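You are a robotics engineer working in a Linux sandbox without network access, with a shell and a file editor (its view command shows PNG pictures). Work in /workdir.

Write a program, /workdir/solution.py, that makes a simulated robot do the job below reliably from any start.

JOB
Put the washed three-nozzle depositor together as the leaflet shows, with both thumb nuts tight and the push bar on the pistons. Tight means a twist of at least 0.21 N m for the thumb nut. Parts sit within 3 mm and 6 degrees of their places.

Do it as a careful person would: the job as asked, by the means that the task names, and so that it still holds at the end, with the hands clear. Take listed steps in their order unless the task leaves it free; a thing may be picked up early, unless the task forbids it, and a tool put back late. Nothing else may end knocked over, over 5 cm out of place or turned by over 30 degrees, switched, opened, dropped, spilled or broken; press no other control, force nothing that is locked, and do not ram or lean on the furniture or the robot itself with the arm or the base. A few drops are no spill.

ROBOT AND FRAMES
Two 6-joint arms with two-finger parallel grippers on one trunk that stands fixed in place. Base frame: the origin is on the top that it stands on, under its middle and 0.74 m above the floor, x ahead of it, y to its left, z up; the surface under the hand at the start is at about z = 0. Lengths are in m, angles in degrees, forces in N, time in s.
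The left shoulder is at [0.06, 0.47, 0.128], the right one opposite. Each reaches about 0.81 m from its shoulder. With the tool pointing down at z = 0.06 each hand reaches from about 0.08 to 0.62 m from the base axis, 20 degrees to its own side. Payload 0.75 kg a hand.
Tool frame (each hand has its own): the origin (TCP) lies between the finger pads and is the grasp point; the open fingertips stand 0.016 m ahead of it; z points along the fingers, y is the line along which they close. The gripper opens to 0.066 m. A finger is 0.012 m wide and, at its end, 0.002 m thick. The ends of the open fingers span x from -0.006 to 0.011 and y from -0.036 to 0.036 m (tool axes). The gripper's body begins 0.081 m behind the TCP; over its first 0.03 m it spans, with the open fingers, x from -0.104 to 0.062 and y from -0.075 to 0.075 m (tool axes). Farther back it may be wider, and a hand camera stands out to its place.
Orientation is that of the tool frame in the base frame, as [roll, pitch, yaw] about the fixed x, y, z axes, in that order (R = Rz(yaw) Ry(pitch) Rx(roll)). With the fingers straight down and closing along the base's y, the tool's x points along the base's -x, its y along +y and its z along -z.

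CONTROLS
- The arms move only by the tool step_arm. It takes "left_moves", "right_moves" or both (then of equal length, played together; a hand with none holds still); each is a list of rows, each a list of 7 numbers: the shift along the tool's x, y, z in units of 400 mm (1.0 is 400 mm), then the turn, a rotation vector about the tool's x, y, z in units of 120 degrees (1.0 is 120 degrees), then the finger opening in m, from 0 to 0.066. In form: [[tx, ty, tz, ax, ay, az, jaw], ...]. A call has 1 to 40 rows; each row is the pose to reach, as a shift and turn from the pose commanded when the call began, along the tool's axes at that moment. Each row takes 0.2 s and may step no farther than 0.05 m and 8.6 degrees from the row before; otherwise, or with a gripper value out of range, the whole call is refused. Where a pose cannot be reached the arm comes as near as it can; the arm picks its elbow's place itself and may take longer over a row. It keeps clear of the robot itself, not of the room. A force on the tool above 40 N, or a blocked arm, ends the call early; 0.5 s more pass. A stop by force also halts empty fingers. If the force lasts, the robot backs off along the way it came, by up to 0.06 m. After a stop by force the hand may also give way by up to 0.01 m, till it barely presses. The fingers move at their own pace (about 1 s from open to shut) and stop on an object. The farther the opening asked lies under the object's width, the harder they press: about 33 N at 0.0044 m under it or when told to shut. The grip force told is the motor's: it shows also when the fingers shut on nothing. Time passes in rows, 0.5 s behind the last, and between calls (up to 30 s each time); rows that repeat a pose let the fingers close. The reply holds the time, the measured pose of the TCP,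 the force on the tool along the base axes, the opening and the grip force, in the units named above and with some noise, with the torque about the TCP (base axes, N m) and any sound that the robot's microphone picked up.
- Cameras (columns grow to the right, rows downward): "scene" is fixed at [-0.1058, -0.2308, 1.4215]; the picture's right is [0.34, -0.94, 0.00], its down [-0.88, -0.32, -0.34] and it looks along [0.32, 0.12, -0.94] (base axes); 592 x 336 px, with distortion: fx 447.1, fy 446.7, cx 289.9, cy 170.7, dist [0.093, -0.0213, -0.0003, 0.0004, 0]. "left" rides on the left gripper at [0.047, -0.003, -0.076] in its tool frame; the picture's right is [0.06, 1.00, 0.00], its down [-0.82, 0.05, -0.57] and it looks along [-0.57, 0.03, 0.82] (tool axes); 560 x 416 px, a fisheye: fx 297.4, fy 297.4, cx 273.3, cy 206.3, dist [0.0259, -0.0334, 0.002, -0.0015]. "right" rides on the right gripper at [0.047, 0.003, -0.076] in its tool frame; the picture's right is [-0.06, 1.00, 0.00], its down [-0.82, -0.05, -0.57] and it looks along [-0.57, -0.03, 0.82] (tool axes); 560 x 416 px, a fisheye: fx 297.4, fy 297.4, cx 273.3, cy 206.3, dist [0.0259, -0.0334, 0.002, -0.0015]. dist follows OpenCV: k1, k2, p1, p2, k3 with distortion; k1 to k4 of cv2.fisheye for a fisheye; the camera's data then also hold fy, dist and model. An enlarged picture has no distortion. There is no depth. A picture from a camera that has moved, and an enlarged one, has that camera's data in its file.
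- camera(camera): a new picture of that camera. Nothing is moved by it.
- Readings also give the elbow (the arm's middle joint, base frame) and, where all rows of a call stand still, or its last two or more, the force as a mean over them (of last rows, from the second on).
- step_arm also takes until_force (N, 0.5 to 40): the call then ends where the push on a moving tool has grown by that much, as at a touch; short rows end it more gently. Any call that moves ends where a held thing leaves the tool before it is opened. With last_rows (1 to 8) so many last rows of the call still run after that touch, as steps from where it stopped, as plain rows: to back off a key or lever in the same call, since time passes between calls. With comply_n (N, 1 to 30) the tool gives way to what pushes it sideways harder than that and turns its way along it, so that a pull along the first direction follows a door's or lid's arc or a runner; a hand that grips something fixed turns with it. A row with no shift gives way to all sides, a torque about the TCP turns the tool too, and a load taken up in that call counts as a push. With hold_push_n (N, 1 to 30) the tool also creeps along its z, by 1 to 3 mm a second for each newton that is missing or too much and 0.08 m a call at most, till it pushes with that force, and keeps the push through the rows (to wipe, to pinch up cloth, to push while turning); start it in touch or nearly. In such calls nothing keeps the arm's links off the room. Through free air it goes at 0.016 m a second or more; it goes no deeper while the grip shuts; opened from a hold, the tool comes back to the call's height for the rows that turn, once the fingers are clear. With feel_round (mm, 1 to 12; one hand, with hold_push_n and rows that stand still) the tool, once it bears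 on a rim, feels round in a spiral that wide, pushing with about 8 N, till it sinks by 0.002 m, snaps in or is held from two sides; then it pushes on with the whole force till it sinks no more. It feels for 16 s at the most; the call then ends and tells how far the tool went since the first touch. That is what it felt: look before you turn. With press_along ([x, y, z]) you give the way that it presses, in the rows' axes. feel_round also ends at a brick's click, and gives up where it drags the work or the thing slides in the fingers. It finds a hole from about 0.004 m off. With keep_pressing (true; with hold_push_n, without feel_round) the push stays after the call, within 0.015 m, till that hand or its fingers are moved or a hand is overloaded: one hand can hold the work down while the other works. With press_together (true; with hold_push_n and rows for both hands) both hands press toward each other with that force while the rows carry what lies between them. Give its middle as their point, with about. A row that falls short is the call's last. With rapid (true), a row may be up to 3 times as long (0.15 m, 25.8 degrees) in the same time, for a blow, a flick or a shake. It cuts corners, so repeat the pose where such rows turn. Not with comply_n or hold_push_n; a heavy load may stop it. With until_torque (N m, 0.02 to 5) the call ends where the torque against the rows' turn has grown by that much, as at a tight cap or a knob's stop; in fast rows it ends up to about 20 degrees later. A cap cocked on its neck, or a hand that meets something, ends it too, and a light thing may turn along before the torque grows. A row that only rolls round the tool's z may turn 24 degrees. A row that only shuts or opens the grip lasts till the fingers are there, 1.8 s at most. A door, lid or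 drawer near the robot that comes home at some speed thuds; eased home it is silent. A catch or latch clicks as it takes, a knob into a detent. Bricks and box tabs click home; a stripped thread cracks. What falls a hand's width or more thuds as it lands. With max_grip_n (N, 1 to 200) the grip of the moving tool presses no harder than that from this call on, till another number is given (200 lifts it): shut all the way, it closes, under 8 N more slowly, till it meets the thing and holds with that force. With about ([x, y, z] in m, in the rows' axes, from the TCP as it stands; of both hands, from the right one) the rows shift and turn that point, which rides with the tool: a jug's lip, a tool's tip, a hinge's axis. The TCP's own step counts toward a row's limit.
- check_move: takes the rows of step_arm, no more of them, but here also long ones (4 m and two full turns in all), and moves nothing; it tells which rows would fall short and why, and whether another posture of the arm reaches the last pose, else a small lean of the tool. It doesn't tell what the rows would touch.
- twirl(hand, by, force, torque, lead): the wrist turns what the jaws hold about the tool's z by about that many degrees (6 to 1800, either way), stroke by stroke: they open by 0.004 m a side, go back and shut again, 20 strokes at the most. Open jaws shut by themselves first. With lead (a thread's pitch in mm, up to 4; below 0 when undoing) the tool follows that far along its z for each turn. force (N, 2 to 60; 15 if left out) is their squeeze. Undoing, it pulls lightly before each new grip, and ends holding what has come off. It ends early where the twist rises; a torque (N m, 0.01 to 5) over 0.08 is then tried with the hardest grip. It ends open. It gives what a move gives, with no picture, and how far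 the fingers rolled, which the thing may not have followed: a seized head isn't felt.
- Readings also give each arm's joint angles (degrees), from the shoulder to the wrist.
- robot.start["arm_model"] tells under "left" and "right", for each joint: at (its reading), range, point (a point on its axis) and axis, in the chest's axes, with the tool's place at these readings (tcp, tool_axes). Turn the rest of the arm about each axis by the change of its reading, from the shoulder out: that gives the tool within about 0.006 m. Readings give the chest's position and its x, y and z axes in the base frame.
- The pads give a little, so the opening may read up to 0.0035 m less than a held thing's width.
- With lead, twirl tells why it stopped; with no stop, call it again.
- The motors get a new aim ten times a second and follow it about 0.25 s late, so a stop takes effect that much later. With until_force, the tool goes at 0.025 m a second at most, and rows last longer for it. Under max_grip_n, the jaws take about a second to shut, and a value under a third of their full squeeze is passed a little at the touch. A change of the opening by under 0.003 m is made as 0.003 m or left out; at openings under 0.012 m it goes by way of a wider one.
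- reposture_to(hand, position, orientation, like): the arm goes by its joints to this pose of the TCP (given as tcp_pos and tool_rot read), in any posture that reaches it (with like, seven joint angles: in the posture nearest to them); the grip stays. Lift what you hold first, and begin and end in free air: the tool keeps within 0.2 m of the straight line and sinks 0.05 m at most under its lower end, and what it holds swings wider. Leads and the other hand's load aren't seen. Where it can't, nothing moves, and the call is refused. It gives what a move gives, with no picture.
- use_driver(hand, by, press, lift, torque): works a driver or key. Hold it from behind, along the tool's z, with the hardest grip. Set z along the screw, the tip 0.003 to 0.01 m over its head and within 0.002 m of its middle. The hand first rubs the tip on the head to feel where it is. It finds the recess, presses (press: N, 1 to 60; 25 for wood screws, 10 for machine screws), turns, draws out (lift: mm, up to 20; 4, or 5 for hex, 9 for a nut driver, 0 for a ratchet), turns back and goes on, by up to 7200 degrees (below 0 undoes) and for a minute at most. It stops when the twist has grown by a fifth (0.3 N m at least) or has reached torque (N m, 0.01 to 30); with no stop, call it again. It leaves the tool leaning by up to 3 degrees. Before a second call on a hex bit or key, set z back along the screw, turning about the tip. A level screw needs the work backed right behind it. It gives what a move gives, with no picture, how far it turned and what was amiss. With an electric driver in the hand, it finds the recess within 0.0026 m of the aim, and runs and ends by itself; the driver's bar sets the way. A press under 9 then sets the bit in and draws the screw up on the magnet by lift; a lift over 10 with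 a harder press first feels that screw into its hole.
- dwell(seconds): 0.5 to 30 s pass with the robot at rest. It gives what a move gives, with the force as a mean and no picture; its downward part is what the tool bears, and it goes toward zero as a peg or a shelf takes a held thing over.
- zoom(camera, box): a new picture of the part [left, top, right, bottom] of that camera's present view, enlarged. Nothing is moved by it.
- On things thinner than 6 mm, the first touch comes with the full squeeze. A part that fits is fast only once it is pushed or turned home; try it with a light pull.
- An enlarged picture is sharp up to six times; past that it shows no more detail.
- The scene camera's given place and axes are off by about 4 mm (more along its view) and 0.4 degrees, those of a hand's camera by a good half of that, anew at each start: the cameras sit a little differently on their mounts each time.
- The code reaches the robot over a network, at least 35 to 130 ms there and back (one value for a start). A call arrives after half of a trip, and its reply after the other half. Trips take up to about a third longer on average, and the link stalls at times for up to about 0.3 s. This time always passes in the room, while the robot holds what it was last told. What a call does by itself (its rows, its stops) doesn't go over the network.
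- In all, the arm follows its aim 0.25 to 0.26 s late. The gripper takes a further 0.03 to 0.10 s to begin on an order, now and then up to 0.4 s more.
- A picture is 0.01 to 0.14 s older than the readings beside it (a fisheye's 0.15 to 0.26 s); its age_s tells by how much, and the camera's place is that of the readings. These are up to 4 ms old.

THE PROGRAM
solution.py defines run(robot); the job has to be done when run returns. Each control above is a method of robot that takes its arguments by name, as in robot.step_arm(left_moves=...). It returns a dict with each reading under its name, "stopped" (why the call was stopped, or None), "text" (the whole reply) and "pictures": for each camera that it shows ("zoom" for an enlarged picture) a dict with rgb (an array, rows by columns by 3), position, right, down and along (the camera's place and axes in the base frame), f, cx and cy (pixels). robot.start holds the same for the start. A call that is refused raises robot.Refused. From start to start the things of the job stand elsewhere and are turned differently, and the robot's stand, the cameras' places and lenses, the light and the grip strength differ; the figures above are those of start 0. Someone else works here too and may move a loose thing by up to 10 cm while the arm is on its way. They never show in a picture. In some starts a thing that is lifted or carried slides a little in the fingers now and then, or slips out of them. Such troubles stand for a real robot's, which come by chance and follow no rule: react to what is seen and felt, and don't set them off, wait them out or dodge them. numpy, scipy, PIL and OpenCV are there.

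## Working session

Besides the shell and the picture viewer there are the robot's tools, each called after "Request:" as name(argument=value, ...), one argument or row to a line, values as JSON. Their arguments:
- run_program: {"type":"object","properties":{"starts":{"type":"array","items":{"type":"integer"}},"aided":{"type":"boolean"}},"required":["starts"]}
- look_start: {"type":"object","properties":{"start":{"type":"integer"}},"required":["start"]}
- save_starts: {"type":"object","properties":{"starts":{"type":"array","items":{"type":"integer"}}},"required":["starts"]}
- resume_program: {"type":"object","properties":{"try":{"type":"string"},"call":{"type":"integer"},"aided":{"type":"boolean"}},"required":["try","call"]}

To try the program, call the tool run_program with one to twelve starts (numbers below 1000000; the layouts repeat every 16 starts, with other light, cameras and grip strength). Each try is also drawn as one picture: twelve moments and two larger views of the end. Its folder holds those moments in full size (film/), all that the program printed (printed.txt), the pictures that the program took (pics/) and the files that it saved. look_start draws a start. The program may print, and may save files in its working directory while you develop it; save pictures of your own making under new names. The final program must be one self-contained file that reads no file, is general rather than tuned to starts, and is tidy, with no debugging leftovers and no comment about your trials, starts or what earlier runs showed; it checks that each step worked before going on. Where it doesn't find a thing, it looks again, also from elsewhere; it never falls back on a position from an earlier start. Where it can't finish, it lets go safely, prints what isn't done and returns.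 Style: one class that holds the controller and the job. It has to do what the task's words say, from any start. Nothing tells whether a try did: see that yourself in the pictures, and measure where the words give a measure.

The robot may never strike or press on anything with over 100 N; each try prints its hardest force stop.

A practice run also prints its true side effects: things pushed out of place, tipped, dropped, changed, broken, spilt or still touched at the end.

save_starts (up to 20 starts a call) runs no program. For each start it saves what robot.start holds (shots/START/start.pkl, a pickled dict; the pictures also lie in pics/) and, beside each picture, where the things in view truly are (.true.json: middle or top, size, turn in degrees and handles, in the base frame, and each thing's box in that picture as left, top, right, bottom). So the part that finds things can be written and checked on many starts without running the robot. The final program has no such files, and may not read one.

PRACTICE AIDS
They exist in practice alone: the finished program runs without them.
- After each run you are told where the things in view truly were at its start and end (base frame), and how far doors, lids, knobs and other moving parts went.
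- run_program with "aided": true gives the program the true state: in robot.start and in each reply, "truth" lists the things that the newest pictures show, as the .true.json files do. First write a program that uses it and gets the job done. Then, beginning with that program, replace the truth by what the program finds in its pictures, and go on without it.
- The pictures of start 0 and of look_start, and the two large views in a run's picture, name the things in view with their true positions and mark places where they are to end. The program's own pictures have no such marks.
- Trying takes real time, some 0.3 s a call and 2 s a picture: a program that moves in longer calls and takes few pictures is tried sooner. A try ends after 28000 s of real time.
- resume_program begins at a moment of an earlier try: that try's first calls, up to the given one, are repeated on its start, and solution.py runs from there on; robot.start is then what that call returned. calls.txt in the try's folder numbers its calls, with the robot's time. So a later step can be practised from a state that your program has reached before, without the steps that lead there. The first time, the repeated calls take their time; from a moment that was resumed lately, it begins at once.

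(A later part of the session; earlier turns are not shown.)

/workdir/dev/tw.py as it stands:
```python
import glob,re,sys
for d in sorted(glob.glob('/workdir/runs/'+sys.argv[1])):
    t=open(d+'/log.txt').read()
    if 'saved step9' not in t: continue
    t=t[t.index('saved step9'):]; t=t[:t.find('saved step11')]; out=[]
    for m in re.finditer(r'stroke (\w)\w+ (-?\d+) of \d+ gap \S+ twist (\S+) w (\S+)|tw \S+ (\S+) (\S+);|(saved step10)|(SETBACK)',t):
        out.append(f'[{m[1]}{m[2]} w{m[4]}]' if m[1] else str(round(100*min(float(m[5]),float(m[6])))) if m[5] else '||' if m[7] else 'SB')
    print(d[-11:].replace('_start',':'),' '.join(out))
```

```bash
cd /workdir/dev && cat e_find.py; cat x_lib.py x_drop.py x_r.py; cat ../sb.sh ../lg.sh
```

```text
# ---------------------------------------------------------------- searching several views for a shape

WOOD, BLUISH, SCARLET, PINK, BLACK, DUSKY, GREY = 1 << np.arange(7, dtype=np.uint8)
CELL = 3
PLAIN = BLACK | DUSKY | GREY | PINK

# For each shape: how many there are, its colours, the tilts that it rests at, the heights in mm that it stands at
# on the table, on a drainer and on the frame, and the least share of its edges and of its colours that must show.
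Kind = collections.namedtuple("Kind", "count colours tilts levels support fill")
KINDS = {LEFT_DRAINER: Kind(1, BLUISH, (0,), (0, 0, 0), 0.3, 0.45),
         RIGHT_DRAINER: Kind(1, BLUISH, (0,), (0, 0, 0), 0.3, 0.45),
         LEAFLET: Kind(1, PLAIN | SCARLET, (0,), (0, 0, 0), 0.27, 0.45),
         FRAME: Kind(1, DUSKY | GREY, (0,), (0, 0, 0), 0.27, 0.45),
         PLATE: Kind(1, SCARLET, (0,), (0, 20, 142), 0.35, 0.45),
         BAR: Kind(1, BLACK | DUSKY, (0,), (0, 20, 190), 0.35, 0.45),
         BARREL: Kind(3, PLAIN | SCARLET, (0, 90), (0, BOARD_TOP, DECK), 0.31, 0.3),
         PISTON: Kind(3, PLAIN, (0, 95.5), (0, BOARD_TOP, 76), 0.3, 0.45),
         NOZZLE: Kind(3, PLAIN, (0, 72), (0, 18, 32), 0.42, 0.3),
         NUT: Kind(2, BLACK | DUSKY, (0, 38), (0, BOARD_TOP, 157.5), 0.38, 0.5)}
DRAINERS = LEFT_DRAINER, RIGHT_DRAINER
FURNITURE = DRAINERS + (LEAFLET, FRAME)
PARTS = PLATE, BAR, BARREL, NOZZLE, NUT, PISTON


def colours_of(view):
    """A colour class for each cell of a view, judged against the wood of the table, which is the warmest plain thing."""
    r, g, b = np.log(view.rgb[CELL // 2::CELL, CELL // 2::CELL] + 6).transpose(2, 0, 1)
    warmth, redness = r - b, r + b - 2 * g
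    plain = (redness < np.median(redness) + 0.15) & (g > np.median(g) - 0.4)
    wood = plain & (warmth > np.percentile(warmth[plain], 90) - 0.15)
    warmth, redness, light = (layer - np.median(layer[wood]) for layer in (warmth, redness, g))
    blue = np.median(np.r_[warmth[warmth < -0.7], -0.95])
    tests = {BLUISH: (warmth < blue + 0.15) & (light > -1.3), SCARLET: redness > 0.55, BLACK: light < np.where(warmth > -0.1, -1.3, -0.7),
             WOOD: warmth > -0.14, DUSKY: light < -0.25, PINK: redness > 0.13}
    return np.select(list(tests.values()), list(tests), GREY).astype(np.uint8)


def grown(mask, cells=1):
    return cv2.dilate(mask.astype(np.uint8), np.ones((2 * cells + 1,) * 2, np.uint8)) > 0


def sight_of(view, camera, surroundings):
    """A view with its camera's pose, the colours that each cell may show as it is, and where a thing could hide."""
    colours = colours_of(view)
    ways = rays(view, camera, np.indices(colours.shape)[::-1].transpose(1, 2, 0) * CELL + CELL // 2)
    floor = camera[:3, 3] + ways * camera[2, 3] / np.maximum(-ways[..., 2:], 0.05)
    beyond = ((floor[..., :2] < WORK_LOW) | (floor[..., :2] > WORK_HIGH)).any(axis=-1)
    beyond = grown(beyond | blocked(camera[:3, 3], floor.reshape(-1, 3), surroundings).reshape(colours.shape), 3)
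    return Record(view=view, camera=camera, bodies=list(surroundings), colours=colours, ways=ways, floor=floor,
                  explained=np.where(beyond, np.uint8(255), WOOD), screened=beyond)


def explain(sight, T, form):
    """Note in a sight that a thing stands at T."""
    def covered(solids):
        return blocked(sight.camera[:3, 3], sight.floor.reshape(-1, 3), [(T, solids)]).reshape(sight.colours.shape)

    sight.bodies.append((T, form.solids))
    inside = covered(form.solids)
    if form in DRAINERS:
        sight.explained[grown(inside)] |= BLUISH
        sight.explained[grown(inside) & grown(~inside)] |= GREY | DUSKY
        sight.screened |= covered([part for part in form.solids if part.corners[:, 2].max() > 0.02])
    else:
        sight.explained[grown(covered([solid(part.corners / MM) for part in form.solids]))] = 255
        sight.screened |= inside


def evidence_in(sight, form):
    """For each cell: 1 where a colour of the shape is unexplained, -1 where the background shows, else 0."""
    palette = KINDS[form].colours
    fresh = sight.colours & palette & ~sight.explained > 0
    bare = (sight.colours & (WOOD | BLUISH) & ~palette > 0) & ~sight.screened
    return np.pad(fresh.astype(np.float32) - bare, 1)


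def isolated(evidence):
    """Evidence for a small thing, which counts the less the more there is round it."""
    return np.where(evidence > 0, 1 - cv2.GaussianBlur(evidence.clip(0), (0, 0), 6), 0.6 * evidence)


@functools.lru_cache
def skin_of(form):
    """Points spread evenly over a shape's surface, and their normals, each as long as its share of the area."""
    points, normals = [], []
    hulls = [ConvexHull(part.corners) for part in form.solids]
    share = sum(hull.area for hull in hulls) / (800 if form in FURNITURE else 240)
    for part, hull in zip(form.solids, hulls):
        a, b, c = hull.points[hull.simplices].transpose(1, 0, 2)
        k = np.searchsorted(np.cumsum(np.linalg.norm(np.cross(b - a, c - a), axis=1) / 2), np.arange(share / 2, hull.area, share))
        s, t = (np.arange(len(k))[:, None] * (0.7549, 0.5698) % 1).T[..., None]
        at = a[k] + np.sqrt(s) * ((b - a)[k] + t * (c - b)[k])
        solid_there = (np.linalg.norm(at[:, None, :2] - part.holes[:, :2], axis=2) > part.holes[:, 2]).all(axis=1)
        points.append(at[solid_there])
        normals.append(hull.equations[k[solid_there], :3] * share)
    return np.vstack(points).astype(np.float32), np.vstack(normals).astype(np.float32)


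def coverage(sight, evidence, form, T):
    """For poses T: the sum of the evidence within the shape's outline, in pixels."""
    (points, normals), view, total = skin_of(form), sight.view, np.zeros(len(T))
    local = (inverse(sight.camera) @ T).astype(np.float32)
    reach = np.linalg.norm(points, axis=1).max() * 1.6
    near = (np.abs(local[:, :2, 3] + local[:, 2:3, 3] * (view.centre - view.size / 2) / view.f)
            < local[:, 2:3, 3] * view.size / 2 / view.f + reach).all(axis=1)
    local = local[near]
    x, y, z = (local[:, :3, :3].reshape(-1, 3) @ points.T + local[:, :3, 3].reshape(-1, 1)).reshape(-1, 3, len(points)).transpose(1, 0, 2)
    scale = np.float32(view.f) / np.maximum(z, 0.03)
    u, v = (np.clip(slope * scale / CELL + np.float32((centre + 0.5) / CELL + 1), 0, len(evidence) - 1).astype(np.int32)
            for slope, centre in zip((x, y), view.centre))
    facing = np.einsum("nij,ni->nj", local[:, :3, :3], local[:, :3, 3]) @ normals.T + (points * normals).sum(axis=1)
    total[near] = (evidence.ravel().take(v * len(evidence) + u) * np.abs(facing) * scale * scale * scale).sum(axis=1) / view.f / 2
    return total


def lowest(form, R):
    return (R[..., 2, :] @ form.corners.T).min(axis=-1)


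def set_down(form, T, free, things):
    """The poses T, but for those that are free, each brought to rest on what stands under it."""
    under = np.zeros(len(T), int)
    for place, support in things:
        if support in DRAINERS + (FRAME,):
            over = T[:, :3, 3] * (1, 1, 0) + Z * (DECK - 4 if support is FRAME else 4) * MM
            under[gaps(over, place, support, 0.01) < 0.007] = 1 + (support is FRAME)
    level = np.where(T[:, 2, 2] > 0.999, np.take(KINDS[form].levels, under), np.take((0, BOARD_TOP, DECK), under)) * MM
    T[~free, 2, 3] = (level - lowest(form, T[:, :3, :3]))[~free]
    return T


def borne(form, T, things):
    """Whether a shape at T has the table or a thing close enough to rest on."""
    corners = apply(T, form.corners)
    return min([corners[:, 2].min()] + [gaps(corners, *thing, 0.02).min() for thing in things]) < 0.012


def seeds_for(form, sights, evidences, rng, count=5000):
    """Poses that put the shape behind unexplained cells, and which of them are free to tilt, not resting flat."""
    cells = [np.argwhere(evidence[1:-1, 1:-1] > 0) for evidence in evidences]
    ways = np.vstack([sight.ways[tuple(at.T)] for sight, at in zip(sights, cells)])
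    eyes = np.repeat([sight.camera[:3, 3] for sight in sights], [len(at) for at in cells], axis=0)
    k = rng.integers(len(ways), size=count)
    tilts, levels = KINDS[form].tilts, KINDS[form].levels
    free = rng.random(count) < 0.5 * (form not in FURNITURE)
    tilt = np.where(free, np.arccos(rng.uniform(-1, 1, count)), rng.choice(tilts, count) * DEG)
    R = about(Z, rng.uniform(0, 2 * np.pi, count)) @ about(Y, tilt) @ about(Z, free * rng.uniform(0, 2 * np.pi, count))
    level = np.where(tilt > 0, free * rng.exponential(10, count), rng.choice(levels, count)) * MM - lowest(form, R)
    offset = np.einsum("nij,nj->ni", R, rng.choice(skin_of(form)[0], count))
    hit = eyes[k] + ways[k] * ((level + offset[:, 2] - eyes[k, 2]) / np.minimum(ways[k, 2], -0.05))[:, None]
    return poses(hit - offset, R), free


def distinct(form, T, scores, count, apart):
    """The best few of the poses T, such that some point of the shape lies that far apart in any two."""
    marks = T[:, None, :3, 3] + np.array([Z * 0, Z * form.height] + [X * 0.1] * (not form.round)) @ np.swapaxes(T[:, :3, :3], 1, 2)
    chosen, scores = [], scores.copy()
    while len(chosen) < count and scores.max() > 0:
        chosen.append(scores.argmax())
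        scores[np.linalg.norm(marks - marks[chosen[-1]], axis=2).max(axis=1) < apart] = 0
    return chosen


def colour_search(form, sights, things, rng):
    """The few poses in which a shape explains the most of what is unexplained in the sights."""
    evidences = [evidence_in(sight, form) for sight in sights]
    if max(evidence.max() for evidence in evidences) <= 0:
        return []
    weighed = [isolated(evidence) for evidence in evidences] if form in (NOZZLE, NUT, PISTON) else evidences
    middle = Z * form.height / 2
    size = np.linalg.norm(form.corners - middle, axis=1).max()

    def score(T):
        areas = [sum(coverage(*each, form, T[first:first + 600]) for each in zip(sights, weighed)) for first in range(0, len(T), 600)]
        return np.concatenate(areas) * (T[:, 2, 3] + lowest(form, T[:, :3, :3]) > -3 * MM)

    def best_of_each_stance(count, apart):
        stance = np.where(free, 2, T[:, 2, 2] < 0.999)
        return [k for each in range(3) for k in distinct(form, T, scores * (stance == each), count, apart * size)]

    T, free = seeds_for(form, sights, evidences, rng)
    scores = score(set_down(form, T, free, things))
    keep = best_of_each_stance(20 if form in FURNITURE else 15, 0.5)
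    T, free, scores = T[keep], free[keep], scores[keep]
    for scale in np.geomspace(0.25 * size, 0.02 * size, 12) if keep else ():
        steps = rng.normal(size=(len(T), 30, 6)) * np.where(free[:, None], 1, (1, 1, 0, 0, 0, 1))[:, None] * scale
        steps *= np.linspace(0, 1.5, 30)[:, None] * np.r_[np.ones(3), np.full(3, 1.5 / size)]
        R = Rotation.from_rotvec(steps[..., 3:].reshape(-1, 3)).as_matrix().reshape(len(T), -1, 3, 3) @ T[:, None, :3, :3]
        tries = poses((T[:, :3, 3] + T[:, :3, :3] @ middle)[:, None] + steps[..., :3] - R @ middle, R).reshape(-1, 4, 4)
        scores = score(set_down(form, tries, np.repeat(free, 30), things)).reshape(len(T), -1)
        T, scores = tries[30 * np.arange(len(T)) + scores.argmax(axis=1)], scores.max(axis=1)
    found = []
    for k in best_of_each_stance(8 if form in DRAINERS else 4 if form.round else 5, 0.5 if form is BARREL else 0.25) if keep else ():
        net, telling, whole = np.array([[coverage(sight, each, form, T[k:k + 1])[0] for each in (evidence, np.abs(evidence), np.pad(1 + 0 * evidence[1:-1, 1:-1], 1))]
                                        for sight, evidence in zip(sights, evidences)]).T
        found.append(Record(form=form, pose=T[k], free=free[k], area=scores[k], fill=net.sum() / (1 + (0.7 * telling + 0.3 * whole).sum()),
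                            sights=[sights[i] for i in np.argsort(-net) if net[i] > 0.1 * net.max()]))
    return found


def search(form, sights, things, rng):
    """Where a shape may stand, likeliest first: found by its colours, then fitted and judged by its edges."""
    found = []
    for each in colour_search(form, sights, things, rng):
        if len(each.sights) < 2 or not borne(form, each.pose, things) or form is NUT and each.pose[2, 2] < 0.95 and each.fill < 0.55:
            continue
        slack = spread_of(12, 3) if form in DRAINERS else spread_of(3, 10) if each.free else spread_of((3, 3, 0.5), (0.2, 0.2, 4))
        to_origin = carried(apply(each.pose, Z * form.height / 2), each.pose[:3, 3])
        groups = [[sight] for sight in each.sights[:4]] if form in DRAINERS else [each.sights[:5]]
        own = [sight for sight in groups[0] if sight.view.arm is groups[0][0].view.arm]
        if form in PARTS and 1 < len(own) < len(groups[0]):
            groups.append(own)
        fits = [(fit(group, each.pose, to_origin @ slack @ to_origin.T, form, rng), group) for group in groups]
        needed = KINDS[form].support + 0.5 * max(KINDS[form].fill - each.fill, 0)
        fits = [(result, group) for result, group in fits if result and result.support > needed]
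        if fits:
            each.fit, each.sights = max(fits, key=lambda pair: pair[0].count * (pair[0].support - 0.3))
            each.merit = each.fit.support + 0.2 * each.fill - (0.04 if form.round else 0.12) * each.free
            each.merit -= 0.3 * (form is NOZZLE and each.pose[2, 2] < 0.95)
            if form is LEAFLET:
                each.merit *= each.area ** 2
            if form in DRAINERS:
                each.merit = sum(result.count * (result.support - 0.35) for result, _ in fits) / 500
            found.append(each)
    return sorted(found, key=lambda each: -each.merit)
def run(robot):
    s=Dev(robot)
    try: main(s)
    except Exception: log(traceback.format_exc()); s.flush()
def resume(s,path):
    s.load(path); k=s.stepno; steps=s.steps; s.steps=lambda:steps()[k:]; Dev.steps=lambda s:DepositorJob.steps(s)[k:]; del s.steps; s.assemble()
RNG=np.random.default_rng()
def main(s):
    s.drop=False; s.drops=0
    carry,send=Dev.carry_over,Dev.send
    def carry_over(s,plan):
        s.drop=RNG.random()<0.33 and s.drops<6
        try: carry(s,plan)
        finally: s.drop=False
    def send2(s,arm,moves,**o):
        if s.drop and len(moves)>8:
            s.drop=False; s.drops+=1; moves=moves[:RNG.integers(4,len(moves))]
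            rows=[[*map(float,T[:3,3]/.4),*map(float,turn_vector(T[:3,:3])/(120*DEG)),0 if i<len(moves)-3 else min(.066,arm.opening+.012)] for i,T in enumerate(moves)]
            s.take(s.robot.step_arm(**{arm.name+'_moves':rows})); arm.aim=joints_for(arm.shoulder,linkage(arm.shoulder,arm.aim).tool@moves[-1])
            s.say('DROP',arm.held.form.name,s.where(arm.held)[:3,3]*1e3); moves=[np.eye(4)]
        return send(s,arm,moves,**o)
    Dev.carry_over,Dev.send=carry_over,send2
    s.assemble()
def main(s):
    t=[t for t in s.robot.start['truth'] or [] if t['name']=='barrel drainer']
    path={47:'032_start47/sb386.pkl',33:'032_start33/sb360.pkl'}[int(os.getcwd()[-2:]) if os.getcwd()[-2:].isdigit() and int(os.getcwd()[-2:]) in (33,47) else WHICH]
    load=s.load
    def fresh(p):
        load(p); s.mishaps=[]; s.tried=[]
        for x in s.seats: x.safe=[r[4] for r in LEAFLET_STEPS if r[0] is x.form][0]*MM
        del s.load
    s.load=fresh
    s.load('/workdir/runs/'+path)
    s.recover(); s.persist(lambda:s.install(NUT))
WHICH=33
#!/bin/bash
# sb.sh RUN [n]: each setback with the last PICK before and the view after it
W=400 /workdir/lg.sh $1 0 99999 v | awk '/PICK/{p=$0} /^ view/{if (w) print substr($0,1,170)} {w=0} /SETBACK/{ if ($0 !~ /missing|out of reach/) {print substr(p,1,125); print substr($0,1,90); w=1} }' | sed 's/SETBACK Setback//' | head -${2:-30}
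#!/bin/bash
# lg.sh RUN from to [v]: short log between two call numbers
awk -v a=${2:-0} -v b=${3:-99999} '{ if (match($0,/\[[0-9]+[] ]/)) n=substr($0,RSTART+1,RLENGTH-2)+0; if ($1=="view") n=$2+0; if (n>=a && n<=b) print }' /workdir/runs/$1*/log.txt | ( [ -n "$4" ] && cat || grep -v '^  view' ) | sed 's/true \[/T[/; s/  */ /g; s/ r[0-9]* c[0-9]*\]/]/; s/; the commanded pose is now the measured one//' | grep -v "^ \['" | cut -c1-${W:-260}
```

```bash
cd /workdir/dev && cat z_dev.py off.py; cd .. && ./build.sh && wc solution.py
```

```text
# ================================================================ development only
import pickle, os, time, traceback
def one_thread():
    import ctypes
    cv2.setNumThreads(1)
        for n in ('openblas_set_num_threads','openblas_set_num_threads64_','scipy_openblas_set_num_threads64_','scipy_openblas_set_num_threads'):
            try: getattr(ctypes.CDLL(l),n)(1)
            except Exception: pass
try: one_thread()
except Exception: pass
np.set_printoptions(suppress=True, linewidth=200, precision=2)
SHAPES={'depositor frame':FRAME,'depositor nozzle':NOZZLE,'depositor barrel':BARREL,'depositor piston':PISTON,'clamp plate':PLATE,'push bar':BAR,'thumb nut':NUT,'barrel drainer':LEFT_DRAINER,'piston drainer':RIGHT_DRAINER,'depositor leaflet':LEAFLET}
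GRIPID={id(g):(n,k) for n in GRIPS for k,g in enumerate(GRIPS[n])}
def true_pose(t):
    R=turn(Z*t['yaw']*DEG)@turn(X*t['tilt']*DEG); return pose(np.array(t['centre'])-R[:,2]*t['size'][2]/2,R)
LOG=open('log.txt','w'); REC=open('rec.pkl','wb')
def log(*a,**k): print(*a,file=LOG,flush=True)
class Spy:
    def __init__(s,r): s.r=r; s.start=r.start; s.Refused=r.Refused; s.n=0; s.last=r.start; s.truth=r.start.get('truth'); s.clock=0
    def __getattr__(s,name):
        def call(**k):
            s.n+=1; out=getattr(s.r,name)(**k); s.last=out; s.clock=out.get('clock',s.clock)
            if out.get('pictures'): s.picture=list(out['pictures'].values())[0]; s.truth=out.get('truth')
            if out.get('stopped') or 'sound' in out['text'] or 'short' in out['text'] or name=='twirl':
                log(f'  [{s.n}] {name}:',' | '.join(l for l in out['text'].split('\n') if not l.startswith(('left_','right_','chest','left joints','right joints','clock','truth')))[:600])
            return out
        return call
class Dev(DepositorJob):
    def __init__(s,robot):
        s.shot=None; s.t0=time.time(); s.cpu0=time.process_time(); os.makedirs('v',exist_ok=True)
        if 'scene' in (robot.start.get('pictures') or {}): super().__init__(Spy(robot))
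        else: s.robot=Spy(robot)
    def say(s,*a): log(f'[{s.robot.n} t{s.robot.clock:.0f} r{time.time()-s.t0:.0f} c{time.process_time()-s.cpu0:.0f}]',*a,flush=True)
    def flush(s):
        if s.shot is None: return
        n,arm,v,p,items,cam,notes=s.shot; s.shot=None
        im=p['rgb'].copy(); bodies=[(T,f.solids) for T,f in items]
        for T,f in items:
            at=project(v,cam,apply(T,f.edges[visible_edges(v,cam,T,f.edges,bodies,pitch=6,most=500),:3]))[0]
            for x,y in at: cv2.circle(im,(int(x*16),int(y*16)),12,(0,255,0),-1,cv2.LINE_AA,4)
        cv2.imwrite(f'v/{n:04d}.jpg',im[...,::-1],[1,85])
        pickle.dump(dict({k:x for k,x in p.items() if k!='rgb'},n=n,hand=arm,items=[(T,f.name) for T,f in items],cam=cam,truth=s.robot.truth,**s.extra,jpg=cv2.imencode('.jpg',p['rgb'][...,::-1],[1,96])[1]),open(f'v/{n:04d}.pkl','wb'))
        log(f'  view {n} {arm} f{v.f:.0f}',' '.join(notes),flush=True)
    def note_view(s,arm,text=None):
        n,a,v,p,_,_,notes=s.shot
        s.shot=(n,a,v,p,[(s.where(t),t.form) for t in s.things+[arm.hand]],s.where(arm.camera),notes+([text] if text else []))
        s.extra=dict(q=arm.q,errors=arm.errors.copy(),opening=arm.opening,tool=s.where(arm),mount=arm.camera.pose,held=arm.held and arm.held.form.name)
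    def view(s,arm,*a,**k):
        s.flush(); v=super().view(arm,*a,**k); s.shot=(s.robot.n,arm.name,v,s.robot.picture,None,None,[]); s.note_view(arm); return v
    def take(s,reply): s.flush(); return super().take(reply)
    def send(s,arm,moves,**o):
        r=super().send(arm,moves,**o); l=s.robot.last
        pickle.dump(dict(n=s.robot.n,arm=arm.name,aim=arm.aim,q=arm.q,F=arm.force,M=l[arm.name+'_ft_torque'],stopped=r,o=o),REC); REC.flush()
        if 'hold_push_n' in o: log('  ',l['text'].split('clock')[0][:400],[x for x in l['text'].split('\n') if not x.startswith(('left','right','chest','clock','truth'))])
        return r
    def measure(s,view,arm,thing,*a,**k):
        rel=lambda: inverse(s.where(arm.camera))@s.where(thing)
        before=rel(); r=super().measure(view,arm,thing,*a,**k); after=rel()
        if r is not None and s.shot and s.shot[2] is view:
            rot=angle(before[:3,2],after[:3,2]) if thing.form.round else np.linalg.norm(step_between(before,after)[3:])
            s.note_view(arm,f'{thing.form.name[:8]}:{r:.2f}({np.linalg.norm(after[:3,3]-before[:3,3])*1e3:.1f},{rot/DEG:.1f})')
        return r
    def versus(s,thing):
        T=s.where(thing); c=T[:3,3]+T[:3,2]*thing.form.height/2
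        ts=[t for t in s.robot.truth or [] if t['name'] in SHAPES and SHAPES[t['name']].name==thing.form.name]
        if not ts: return ''
        t=min(ts,key=lambda t:np.linalg.norm(c-t['centre'])); return f"{thing.form.name} est {c*1e3} tilt {angle(T[:3,2],Z)/DEG:.1f} yaw {yaw_of(T)/DEG:.1f} true {t['centre']} tilt {t['tilt']} yaw {t['yaw']}"
    def save(s,name='state.pkl'):
        s.flush(); d={k:v for k,v in s.__dict__.items() if k not in('robot','shot','t0','cpu0','extra')}
        P=pickle.Pickler(open(name,'wb')); P.persistent_id=lambda o: 'Record' if o is Record else GRIPID[id(o)] if id(o) in GRIPID else o.name if isinstance(o,Record) and hasattr(o,'edges') and (o.name=='hand' or o in SHAPES.values()) else None; P.dump(d); s.say('saved',name)
    def load(s,name):
        U=type('U',(pickle.Unpickler,),{'find_class':lambda u,m,n:Record if n in('SimpleNamespace','Record') else pickle.Unpickler.find_class(u,m,n)})(open(name,'rb')); U.persistent_load=lambda n:Record if n=='Record' else GRIPS[n[0]][n[1]] if isinstance(n,tuple) else {f.name:f for f in list(SHAPES.values())+[hand_shape(66)]}[n]; s.__dict__.update(U.load()); s.take(s.robot.start)
    def survey(s,near=None):
        s.say('SURVEY',None if near is None else near*1e3); s.seen_truth={}
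        super().survey(near); s.say('surveyed; missing',[f.name for f in KINDS if s.missing(f)])
    def overview(s,arm):
        v=super().overview(arm); s.seen_truth.update({(t['name'],tuple(np.round(t['centre'],2))):t for t in s.robot.truth or []}); return v
    def adopt(s,c):
        super().adopt(c); form=c.form; t=s.things[-1]; T=s.where(t); m=apply(T,Z*form.height/2)
        ts=[x for x in s.seen_truth.values() if SHAPES.get(x['name']) is form]; x=min(ts,key=lambda x:np.linalg.norm(m-x['centre']),default=None)
        log('  found %s %s tilt %.0f sup %.2f fill %.2f'%(form.name,np.round(m*1e3).astype(int),angle(T[:3,2],Z)/DEG,c.fit.support,c.fill),x and '| off %.0f tilt %.0f'%(np.linalg.norm(m-x['centre'])*1e3,x['tilt']))
    def line(s,arm,goal,*a,**k):
        r=super().line(arm,goal,*a,**k); p=getattr(s,'tracing',None)
        if p: LOG.write('(%.1f %.1f %.1f|%d) '%(*(inverse(s.place(p.seat))@s.where(p.thing))[:3,3]*1e3,arm.force[2]))
        return r
    def lower(s,p):
        s.tracing=p
        try: super().lower(p)
        finally: s.tracing=None
        s.say('lowered %.1f'%(s.height(p)*1e3),'elbow %.0f'%(p.arm.q[2]/DEG))
    def pick(s,p):
        s.say('PICK',p.thing.form.name,p.arm.name,'tilt %.0f'%(p.grip.tilt/DEG),'z %.0f'%(apply(p.grip.tool,p.grip.pinch)[2]*1e3),'cost %.2f'%getattr(p,'cost',0),'from',p.stance[:3,3]*1e3,'%.0f'%(angle(p.stance[:3,2],Z)/DEG),'to',s.place(p.seat)[:3,3]*1e3,'' if p.seat.on_frame else 'TABLE %.0f'%(yaw_of(p.seat.pose)/DEG))
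        r=super().pick(p); s.say('picked',r,p.arm.opening); return r
    def check_seat(s,seat,t,arm=None):
        try: return super().check_seat(seat,t,arm)
        finally: s.say('SEAT',seat.thing is t,s.versus(t))
    def recover(s):
        try: super().recover()
        except Exception as e: s.say('SETBACK in recover',repr(e)); raise
    def slide_frame(s,p): super().slide_frame(p); s.say(s.versus(s.frame),'awk',s.awkwardness(s.where(s.frame)[None]))
    def stroke(s,arm,seat,first,by,force,**o):
        r=super().stroke(arm,seat,first,by,force,**o); s.say('stroke',arm.name,'%.0f of %.0f gap %.1f twist %.2f w %.1f'%((arm.q[5]-first)/DEG,by/DEG,seat.thing.pose[2,3]*1e3-150,arm.twist,arm.opening*1e3),s.versus(seat.thing).split('true')[-1]); return r
    def steady_twist(s,arm): a=arm.twist; r=super().steady_twist(arm); LOG.write('tw %.0f %.2f %.2f; '%(arm.q[5]/DEG,a,r)); return r
    def persist(s,step):
        def logged():
            try: step()
            except Exception as e: s.say('SETBACK',repr(e)); s.save(f'sb{s.robot.n}.pkl'); raise
        r=super().persist(logged); s.stepno=getattr(s,'stepno',0)+1; s.save(f'step{s.stepno}.pkl'); return r
def aim(s,arm,x,y,z=0.3,yaw=0,pitch=0):
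    T=pose((x,y,z),turn(Z*yaw*DEG)@turn(-Y*pitch*DEG)@DOWN); s.travel(arm,s.joints(arm,T))
def of(s,form): return [t for t in s.things if t.form.name==form.name]
# exec this: the built solution as a library, with helpers for saved runs
import os,pickle,glob,sys,json
os.chdir('/tmp'); exec(open('/workdir/solution.py').read())
BYNAME={f.name:f for f in SHAPES.values()}
def run_dir(r): return glob.glob(f'/workdir/runs/{r}*')[0]
def recs(r):
    f=open(run_dir(r)+'/rec.pkl','rb'); out=[]
    try:
        while 1: out.append(pickle.load(f))
    except EOFError: return out
def shot(r,n):
    d=pickle.load(open(f'{run_dir(r)}/v/{n:04d}.pkl','rb')); d['rgb']=cv2.imdecode(d['jpg'],1)[...,::-1].copy()
    d['items']=[(T,BYNAME.get(n) or hand_shape(round(d['opening']/MM))) for T,n in d['items']]; d['view']=view_of(d); return d
def shots(r): return sorted(int(f[-8:-4]) for f in glob.glob(run_dir(r)+'/v/*.pkl'))
def job_at(d,st=0):
    s=DepositorJob(Record(start=pickle.load(open(f'/workdir/shots/{st}/start.pkl','rb'))))
    for T,f in d['items']:
        if f.name!='hand': s.new_thing(f,T,spread_of(1,1))
    s.frame=of(s,FRAME)[0]; arm=getattr(s,d['hand']); arm.errors=d['errors']; arm.q=d['q']; arm.camera.pose=d['mount']; return s,arm
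def sheet(ims,cols=3,size=420,name='s'):
    ims=[cv2.resize(np.ascontiguousarray(im[...,::-1]),(size,size),interpolation=cv2.INTER_AREA) for im in ims]; ims+=[0*ims[0]]*(-len(ims)%cols)
    cv2.imwrite(f'/workdir/pics/{name}.png',np.vstack([np.hstack(ims[i:i+cols]) for i in range(0,len(ims),cols)]))
def overlay(d,items,color=(0,255,0),im=None,cam=None):
    im=d['rgb'].copy() if im is None else im; cam=d['cam'] if cam is None else cam; bodies=[(T,f.solids) for T,f in items]
    for T,f in items:
        for x,y in project(d['view'],cam,apply(T,f.edges[visible_edges(d['view'],cam,T,f.edges,bodies,pitch=6,most=500),:3]))[0]: cv2.circle(im,(int(x*16),int(y*16)),14,color,-1,cv2.LINE_AA,4)
    return im
def job_from(r,pk):
    s=Dev.__new__(Dev); s.shot=None; s.seen_truth={}; s.say=print; s.take=lambda r:None; s.robot=Record(start=None,truth=None); s.load(f'{run_dir(r)}/{pk}.pkl'); return s
def views_of(s,r,ns):
    out=[]
    for n in ns:
        d=shot(r,n); v=d['view']; v.arm=getattr(s,d['hand']); v.q=d['q']; v.opening=d['opening']; v.raw=d['rgb']; v.n=n; v.truth=d['truth']; out.append(v)
    return out
PAL={WOOD:(220,190,140),BLUISH:(60,120,230),SCARLET:(230,0,0),PINK:(255,150,200),BLACK:(0,0,0),DUSKY:(90,90,90),GREY:(220,220,220)}
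def colour_im(g):
    c=np.zeros(g.colours.shape+(3,),np.uint8)
    for k,v in PAL.items(): c[g.colours==k]=v
    c[(g.colours&g.explained>0)&(g.colours!=WOOD)]=(120,200,120)
    return cv2.resize(c,g.view.raw.shape[1::-1],interpolation=cv2.INTER_NEAREST)
def fresh(s):
    s.mishaps=[]; s.tried=[]
    for x in s.seats: x.safe=.55*x.entry
    return s
def show(p): print('cost %.2f'%p.cost,p.arm.name,'tilt %.0f'%(p.grip.tilt/DEG),'depth %.0f'%(TIP-p.grip.pinch[2]*1e3),'tool z',p.tool[:3,2],'x',p.tool[:3,0],'seat' if p.seat.on_frame else 'table')
  2081  14103 112197 solution.py
```

Request:
run_program(
  starts=[58,59,60,61],
)

```text
start 58: the program ran to its end; ended at 1147 s after 858 calls; force stops 0; side effects: none; picture: runs/038_start58/film.png
truly, at the start (base frame, m): depositor frame middle [0.242, 0.029, 0.086], turned 34.0 degrees; depositor nozzle middle [0.328, 0.362, 0.04], turned -90.0 degrees; depositor barrel middle [0.514, 0.376, 0.019], turned -93.0 degrees; depositor piston middle [0.414, -0.13, 0.074], turned 93.0 degrees; depositor nozzle middle [0.328, 0.3, 0.04], turned -90.0 degrees; depositor barrel middle [0.408, 0.3, 0.048], turned -90.0 degrees; depositor piston middle [0.54, -0.343, 0.011], turned 90.0 degrees; depositor nozzle middle [0.328, 0.238, 0.04], turned -90.0 degrees; depositor barrel middle [0.408, 0.233, 0.048], turned -90.0 degrees; depositor piston middle [0.4, -0.353, 0.074], turned 84.0 degrees; clamp plate middle [0.264, -0.251, 0.024], turned -89.0 degrees; push bar middle [0.34, -0.249, 0.027], turned -89.0 degrees; thumb nut middle [0.221, 0.377, 0.01], turned -128.0 degrees; thumb nut middle [0.249, 0.287, 0.017], turned -156.0 degrees; barrel drainer middle [0.34, 0.3, 0.024], turned -90.0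 degrees; depositor leaflet middle [0.583, -0.024, 0.133], turned -89.0 degrees
truly, at the end (base frame, m): depositor frame middle [0.242, 0.036, 0.086], turned 36.0 degrees; depositor nozzle middle [0.243, 0.036, 0.054], turned -173.0 degrees; depositor barrel middle [0.287, 0.068, 0.102], turned -129.0 degrees; depositor piston middle [0.243, 0.036, 0.142], turned 120.0 degrees; depositor nozzle middle [0.196, 0.003, 0.054], turned -21.0 degrees; depositor barrel middle [0.244, 0.036, 0.102], turned 171.0 degrees; depositor piston middle [0.196, 0.003, 0.142], turned -155.0 degrees; depositor nozzle middle [0.287, 0.068, 0.054], turned -175.0 degrees; depositor barrel middle [0.196, 0.003, 0.102], turned 174.0 degrees; depositor piston middle [0.288, 0.069, 0.142], turned 51.0 degrees; clamp plate middle [0.242, 0.036, 0.146], turned 36.0 degrees; push bar middle [0.243, 0.036, 0.197], turned 36.0 degrees; thumb nut middle [0.16, -0.024, 0.159], turned -102.0 degrees; thumb nut middle [0.325, 0.096, 0.158], turned 47.0 degrees; barrel drainer middle [0.339, 0.3, 0.024], turned -90.0 degrees; piston drainer middle [0.336, -0.249, 0.01], turned -89.0 degrees
Setback: the thumb nut is no longer where it was.
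The depositor is put together.

start 59: the program ran to its end; ended at 1140 s after 835 calls; force stops 0; side effects: none; picture: runs/038_start59/film.png
truly, at the start (base frame, m): depositor frame middle [0.227, 0.029, 0.086], turned -27.0 degrees; depositor nozzle middle [0.322, 0.37, 0.04], turned -86.0 degrees; depositor barrel middle [0.375, 0.461, 0.019], turned -177.0 degrees; depositor piston middle [0.324, -0.136, 0.074], turned -98.0 degrees; depositor nozzle middle [0.326, 0.308, 0.04], turned -86.0 degrees; depositor barrel middle [0.438, 0.377, 0.048], turned 30.0 degrees; depositor piston middle [0.434, -0.049, 0.011], turned -6.0 degrees; depositor nozzle middle [0.331, 0.247, 0.04], turned -86.0 degrees; depositor barrel middle [0.492, 0.301, 0.019], turned 94.0 degrees; depositor piston middle [0.517, -0.432, 0.011], turned -124.0 degrees; clamp plate middle [0.268, -0.25, 0.024], turned -90.0 degrees; push bar middle [0.344, -0.25, 0.027], turned -90.0 degrees; thumb nut middle [0.259, 0.218, 0.017], turned 7.0 degrees; thumb nut middle [0.26, 0.398, 0.017], turned 140.0 degrees; piston drainer middle [0.34, -0.25, 0.01], turned -90.0 degrees; depositor leaflet middle [0.577, -0.018, 0.133], turned -91.0 degrees
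truly, at the end (base frame, m): depositor frame middle [0.208, 0.038, 0.086], turned -70.0 degrees; depositor nozzle middle [0.19, 0.09, 0.054], turned -98.0 degrees; depositor barrel middle [0.19, 0.091, 0.102], turned -146.0 degrees; depositor piston middle [0.189, 0.091, 0.142], turned -62.0 degrees; depositor nozzle middle [0.227, -0.015, 0.054], turned 25.0 degrees; depositor barrel middle [0.228, -0.016, 0.102], turned -39.0 degrees; depositor piston middle [0.228, -0.015, 0.142], turned -139.0 degrees; depositor nozzle middle [0.208, 0.038, 0.054], turned -98.0 degrees; depositor barrel middle [0.208, 0.037, 0.102], turned 156.0 degrees; depositor piston middle [0.208, 0.037, 0.142], turned -97.0 degrees; clamp plate middle [0.208, 0.037, 0.146], turned 110.0 degrees; push bar middle [0.208, 0.038, 0.197], turned 110.0 degrees; thumb nut middle [0.243, -0.058, 0.158], turned -59.0 degrees; thumb nut middle [0.173, 0.134, 0.158], turned 52.0 degrees; barrel drainer middle [0.335, 0.31, 0.024], turned -86.0 degrees; piston drainer middle [0.34, -0.25, 0.01], turned -90.0 degrees
The depositor is put together.

start 60: the program ran to its end; ended at 1175 s after 906 calls; force stops 0; side effects: none; picture: runs/038_start60/film.png
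truly, at the start (base frame, m): depositor frame middle [0.226, 0.046, 0.086], turned 173.0 degrees; depositor nozzle middle [0.33, 0.376, 0.04], turned -91.0 degrees; depositor barrel middle [0.41, 0.38, 0.048], turned -91.0 degrees; depositor piston middle [0.432, -0.038, 0.011], turned -176.0 degrees; depositor nozzle middle [0.328, 0.315, 0.04], turned -91.0 degrees; depositor barrel middle [0.435, 0.277, 0.048], turned 74.0 degrees; depositor piston middle [0.395, -0.455, 0.011], turned -9.0 degrees; depositor nozzle middle [0.327, 0.253, 0.04], turned -91.0 degrees; depositor barrel middle [0.454, 0.107, 0.04], turned 154.0 degrees; depositor piston middle [0.527, -0.317, 0.011], turned -100.0 degrees; clamp plate middle [0.274, -0.231, 0.024], turned -95.0 degrees; push bar middle [0.35, -0.237, 0.027], turned -95.0 degrees; thumb nut middle [0.219, 0.329, 0.011], turned 161.0 degrees; thumb nut middle [0.243, 0.242, 0.017], turned -3.0 degrees; piston drainer middle [0.346, -0.237, 0.01], turned -95.0 degrees; depositor leaflet middle [0.609, -0.017, 0.133], turned -94.0 degrees
truly, at the end (base frame, m): depositor frame middle [0.245, 0.058, 0.086], turned -157.0 degrees; depositor nozzle middle [0.244, 0.058, 0.054], turned 156.0 degrees; depositor barrel middle [0.244, 0.057, 0.102], turned -80.0 degrees; depositor piston middle [0.194, 0.035, 0.142], turned 35.0 degrees; depositor nozzle middle [0.194, 0.036, 0.054], turned -96.0 degrees; depositor barrel middle [0.194, 0.036, 0.102], turned -31.0 degrees; depositor piston middle [0.297, 0.079, 0.142], turned -116.0 degrees; depositor nozzle middle [0.297, 0.08, 0.054], turned -172.0 degrees; depositor barrel middle [0.297, 0.08, 0.102], turned 98.0 degrees; depositor piston middle [0.245, 0.057,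 0.142], turned 132.0 degrees; clamp plate middle [0.245, 0.058, 0.146], turned 23.0 degrees; push bar middle [0.245, 0.057, 0.197], turned 23.0 degrees; thumb nut middle [0.338, 0.098, 0.158], turned 178.0 degrees; thumb nut middle [0.151, 0.018, 0.158], turned -61.0 degrees; barrel drainer middle [0.339, 0.315, 0.024], turned -91.0 degrees; piston drainer middle [0.346, -0.237, 0.01], turned -95.0 degrees
The depositor is put together.

start 61: the program ran to its end; ended at 1370 s after 961 calls; force stops 0; side effects: none; picture: runs/038_start61/film.png
truly, at the start (base frame, m): depositor frame middle [0.339, 0.049, 0.086], turned -172.0 degrees; depositor nozzle middle [0.328, 0.362, 0.04], turned -90.0 degrees; depositor barrel middle [0.445, 0.369, 0.048], turned -143.0 degrees; depositor piston middle [0.51, -0.181, 0.055], turned 164.0 degrees; depositor nozzle middle [0.328, 0.3, 0.04], turned -90.0 degrees; depositor barrel middle [0.235, 0.318, 0.048], turned 138.0 degrees; depositor piston middle [0.505, -0.128, 0.052], turned 83.0 degrees; depositor nozzle middle [0.328, 0.238, 0.04], turned -90.0 degrees; depositor barrel middle [0.325, 0.156, 0.02], turned -5.0 degrees; depositor piston middle [0.444, -0.294, 0.074], turned -172.0 degrees; clamp plate middle [0.268, -0.25, 0.024], turned -90.0 degrees; push bar middle [0.344, -0.25, 0.027], turned -90.0 degrees; thumb nut middle [0.256, 0.408, 0.012], turned 58.0 degrees; thumb nut middle [0.461, 0.263, 0.011], turned 169.0 degrees; piston drainer middle [0.34, -0.25, 0.01], turned -90.0 degrees; barrel drainer middle [0.34, 0.3, 0.024], turned -90.0 degrees
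truly, at the end (base frame, m): depositor frame middle [0.313, 0.069, 0.086], turned -158.0 degrees; depositor nozzle middle [0.364, 0.091, 0.054], turned 155.0 degrees; depositor barrel middle [0.262, 0.047, 0.102], turned -142.0 degrees; depositor piston middle [0.312, 0.068, 0.142], turned 23.0 degrees; depositor nozzle middle [0.261, 0.048, 0.054], turned -64.0 degrees; depositor barrel middle [0.312, 0.068, 0.102], turned -161.0 degrees; depositor piston middle [0.261, 0.047, 0.142], turned -176.0 degrees; depositor nozzle middle [0.312, 0.069, 0.054], turned -112.0 degrees; depositor barrel middle [0.365, 0.091, 0.102], turned 84.0 degrees; depositor piston middle [0.364, 0.09, 0.142], turned 0.0 degrees; clamp plate middle [0.312, 0.069, 0.146], turned 22.0 degrees; push bar middle [0.312, 0.067, 0.197], turned 22.0 degrees; thumb nut middle [0.407, 0.108, 0.158], turned -116.0 degrees; thumb nut middle [0.218, 0.031, 0.158], turned 66.0 degrees; barrel drainer middle [0.339, 0.3, 0.024], turned -90.0 degrees; piston drainer middle [0.34, -0.25, 0.01], turned -90.0 degrees
Setback: the piston won't go into its place.
The depositor is put together.
```

View /workdir/runs/038_start59/film.png

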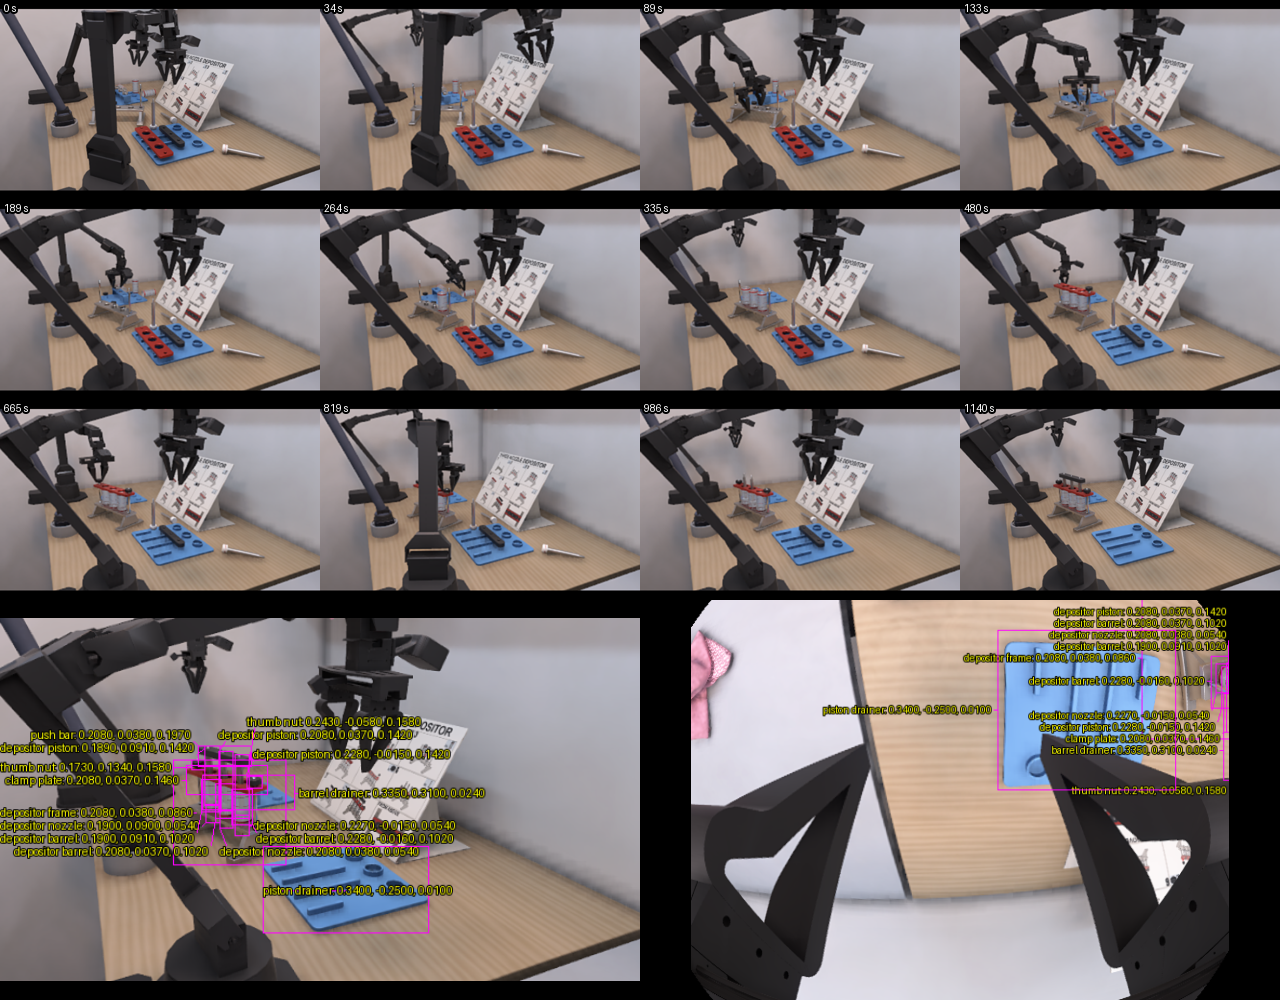

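```bash
cd /workdir && cp solution.py /workdir/dev/final_038.txt && cp -r dev /tmp/dev_ctx10_a
ls runs/038_start59; cat runs/038_start59/printed.txt; df -h /workdir | tail -1; du -sh runs
```

```text
calls.txt
film
film.png
pics
printed.txt
solution.py
The depositor is put together.
/dev/vda        252G  6.3G   75G   8% /
4.5G	runs
```

```bash
cd /workdir && for s in 50 51 52 53 55 57; do echo "=== $s"; grep -E "DROP|SETBACK" runs/037_start$s/log.txt | sed 's/ r[0-9]* c[0-9]*\]/]/; s/SETBACK Setback//; s/  */ /g' | cut -c1-150 | awk '{k=$0; sub(/^\[[^]]*\]/,"",k); if (k!=p) print; p=k}' | tail -9; done
```

```text
=== 50
[384 t572] ('the thumb nut slipped in the hand')
[411 t628] DROP thumb nut [195.15 129.43 239.23]
[412 t630] ('the thumb nut slipped in the hand')
[518 t865] DROP thumb nut [ 95.24 113. 239.17]
[519 t866] ('the thumb nut slipped in the hand')
[583 t994] ('the left arm was stopped on its way: out of reach')
[586 t998] SETBACK in recover Setback('the left arm was stopped on its way: out of reach')
[601 t1020] ('a hand is still shut')
[604 t1024] SETBACK in recover Setback('the left arm was stopped on its way: out of reach')
=== 51
[148 t198] DROP nozzle [295.13 179.42 130.43]
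[149 t200] ('the nozzle slipped in the hand')
[172 t233] DROP nozzle [227.08 107.99 165.48]
[173 t234] ('the nozzle slipped in the hand')
[263 t402] ('a nozzle is missing')
[455 t778] ('a nozzle is out of reach')
[543 t940] ('a nozzle is missing')
=== 52
[108 t156] ('the nozzle slipped in the hand')
[264 t370] DROP barrel [396.06 154.55 227.94]
[265 t371] ('the barrel slipped in the hand')
[289 t417] DROP barrel [479.84 181.69 242.54]
[290 t418] ('the barrel slipped in the hand')
[437 t662] DROP thumb nut [207.39 10.61 184.61]
[438 t664] ('the thumb nut slipped in the hand')
[463 t708] ('a thumb nut is out of reach')
[675 t1119] ('a thumb nut is missing')
=== 53
[113 t215] ('the nozzle slipped in the hand')
[169 t298] DROP nozzle [299.78 187.33 128.61]
[170 t299] ('the nozzle slipped in the hand')
[232 t427] DROP nozzle [191.24 23.78 178.29]
[233 t429] ('the nozzle slipped in the hand')
[337 t669] ('a nozzle is out of reach')
[552 t1119] SETBACK in recover Setback('the left arm was stopped on its way: stopped in row 9 (left hand): the arm was blocked; the commanded pose is 
[640 t1293] ('a nozzle is out of reach')
[665 t1335] SETBACK in recover Setback('the left arm was stopped on its way: stopped in row 9 (left hand): the arm was blocked (upper arm on something
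=== 55
[316 t535] ('the nozzle slipped in the hand')
[340 t573] DROP nozzle [327.84 34.44 206.8 ]
[341 t574] ('the nozzle slipped in the hand')
[364 t617] DROP nozzle [350.57 49.79 211.49]
[365 t618] ('the nozzle slipped in the hand')
[379 t648] ('a nozzle is out of reach')
[605 t953] ('a thumb nut is out of reach')
[653 t1031] ("the thumb nut doesn't show in its place")
[745 t1208] ('a thumb nut is missing')
=== 57
[364 t516] ('the thumb nut slipped in the hand')
[523 t834] ("the thumb nut won't go into its place")
[715 t1196] DROP thumb nut [217.27 137.2 177.71]
[716 t1198] ('the thumb nut slipped in the hand')
[859 t1453] ('a thumb nut is missing')
[959 t1652] SETBACK in recover Setback('the left arm was stopped on its way: out of reach')
[1052 t1829] ('a thumb nut is missing')
[1061 t1845] SETBACK in recover Setback('the left arm was stopped on its way: out of reach')
[1087 t1888] SETBACK in recover Setback('the left arm was stopped on its way: stopped in row 10 (left hand): the arm was blocked; the commanded pose i
```

```bash
cd /workdir && python3 dev/tw.py '037_*' | cut -c1-220 | tail -20
```

```text
037:54 [l150 w27.5] [l25 w26.4] 21 21 30 29 32 30 33 32 31 33 31 38 || [l29 w26.6] 26 20 41
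037:56 [l105 w26.4] 12 19 30 34 31 36 || [l9 w26.4] 20 32 43
```

```bash
cd /workdir && W=420 ./lg.sh 037_start50 540 590 | cut -c1-420 | tail -22; echo; W=420 ./lg.sh 037_start57 935 962 | tail -14
```

```text
[572 t960] surveyed; missing []
[572 t960] PICK thumb nut left tilt 30 z 11 cost 2.83 from [-16.27 62.62 0.01] 0 to [ 150. -125. 0.] TABLE 0
[581 t992] picked True 0.0267
 [582] step_arm: left hand out of reach, approached as far as the arm can: row 1 (row 1: the arm would meet the robot's body; short by 0.018 m and 2.0 degrees)
 [583] step_arm: left hand out of reach, approached as far as the arm can: row 1 (row 1: the arm would meet the robot's body; short by 0.005 m and 3.0 degrees)
[583 t994] SETBACK Setback('the left arm was stopped on its way: out of reach')
[583 t994] saved sb583.pkl
 [585] step_arm: left hand out of reach, approached as far as the arm can: row 1 (row 1: the arm would meet the robot's body; short by 0.016 m and 1.0 degrees)
[585 t997] SURVEY [-16.27 62.62 0.01]
 [586] step_arm: left hand out of reach, approached as far as the arm can: row 1 (row 1: the arm would meet the robot's body; short by 0.026 m and 3.0 degrees)
[586 t998] SETBACK in recover Setback('the left arm was stopped on its way: out of reach')
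 [588] step_arm: left hand out of reach, approached as far as the arm can: row 1 (row 1: the arm would meet the robot's body; short by 0.016 m and 1.0 degrees)
[588 t1001] SURVEY [-16.27 62.62 0.01]
 [589] step_arm: left hand out of reach, approached as far as the arm can: row 1 (row 1: the arm would meet the robot's body; short by 0.026 m and 3.0 degrees)
[589 t1002] SETBACK in recover Setback('the left arm was stopped on its way: out of reach')

[950 t1636] surveyed; missing ['thumb nut']
[950 t1636] SETBACK Setback('a thumb nut is missing')
[950 t1636] saved sb950.pkl
[951 t1639] SURVEY [160.87 -6.28 150.09]
 [959] step_arm: left hand out of reach, approached as far as the arm can: row 20 (row 20: the arm would meet the robot's body; short by 0.018 m and 8.0 degrees)
[959 t1652] SETBACK in recover Setback('the left arm was stopped on its way: out of reach')
[960 t1654] SURVEY [160.87 -6.28 150.09]
 [961] step_arm: left hand out of reach, approached as far as the arm can: row 1 (row 1: the arm would meet the robot's body; short by 0.013 m and 4.0 degrees)
[961 t1655] SETBACK in recover Setback('the left arm was stopped on its way: out of reach')
[962 t1658] SURVEY [160.87 -6.28 150.09]
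```

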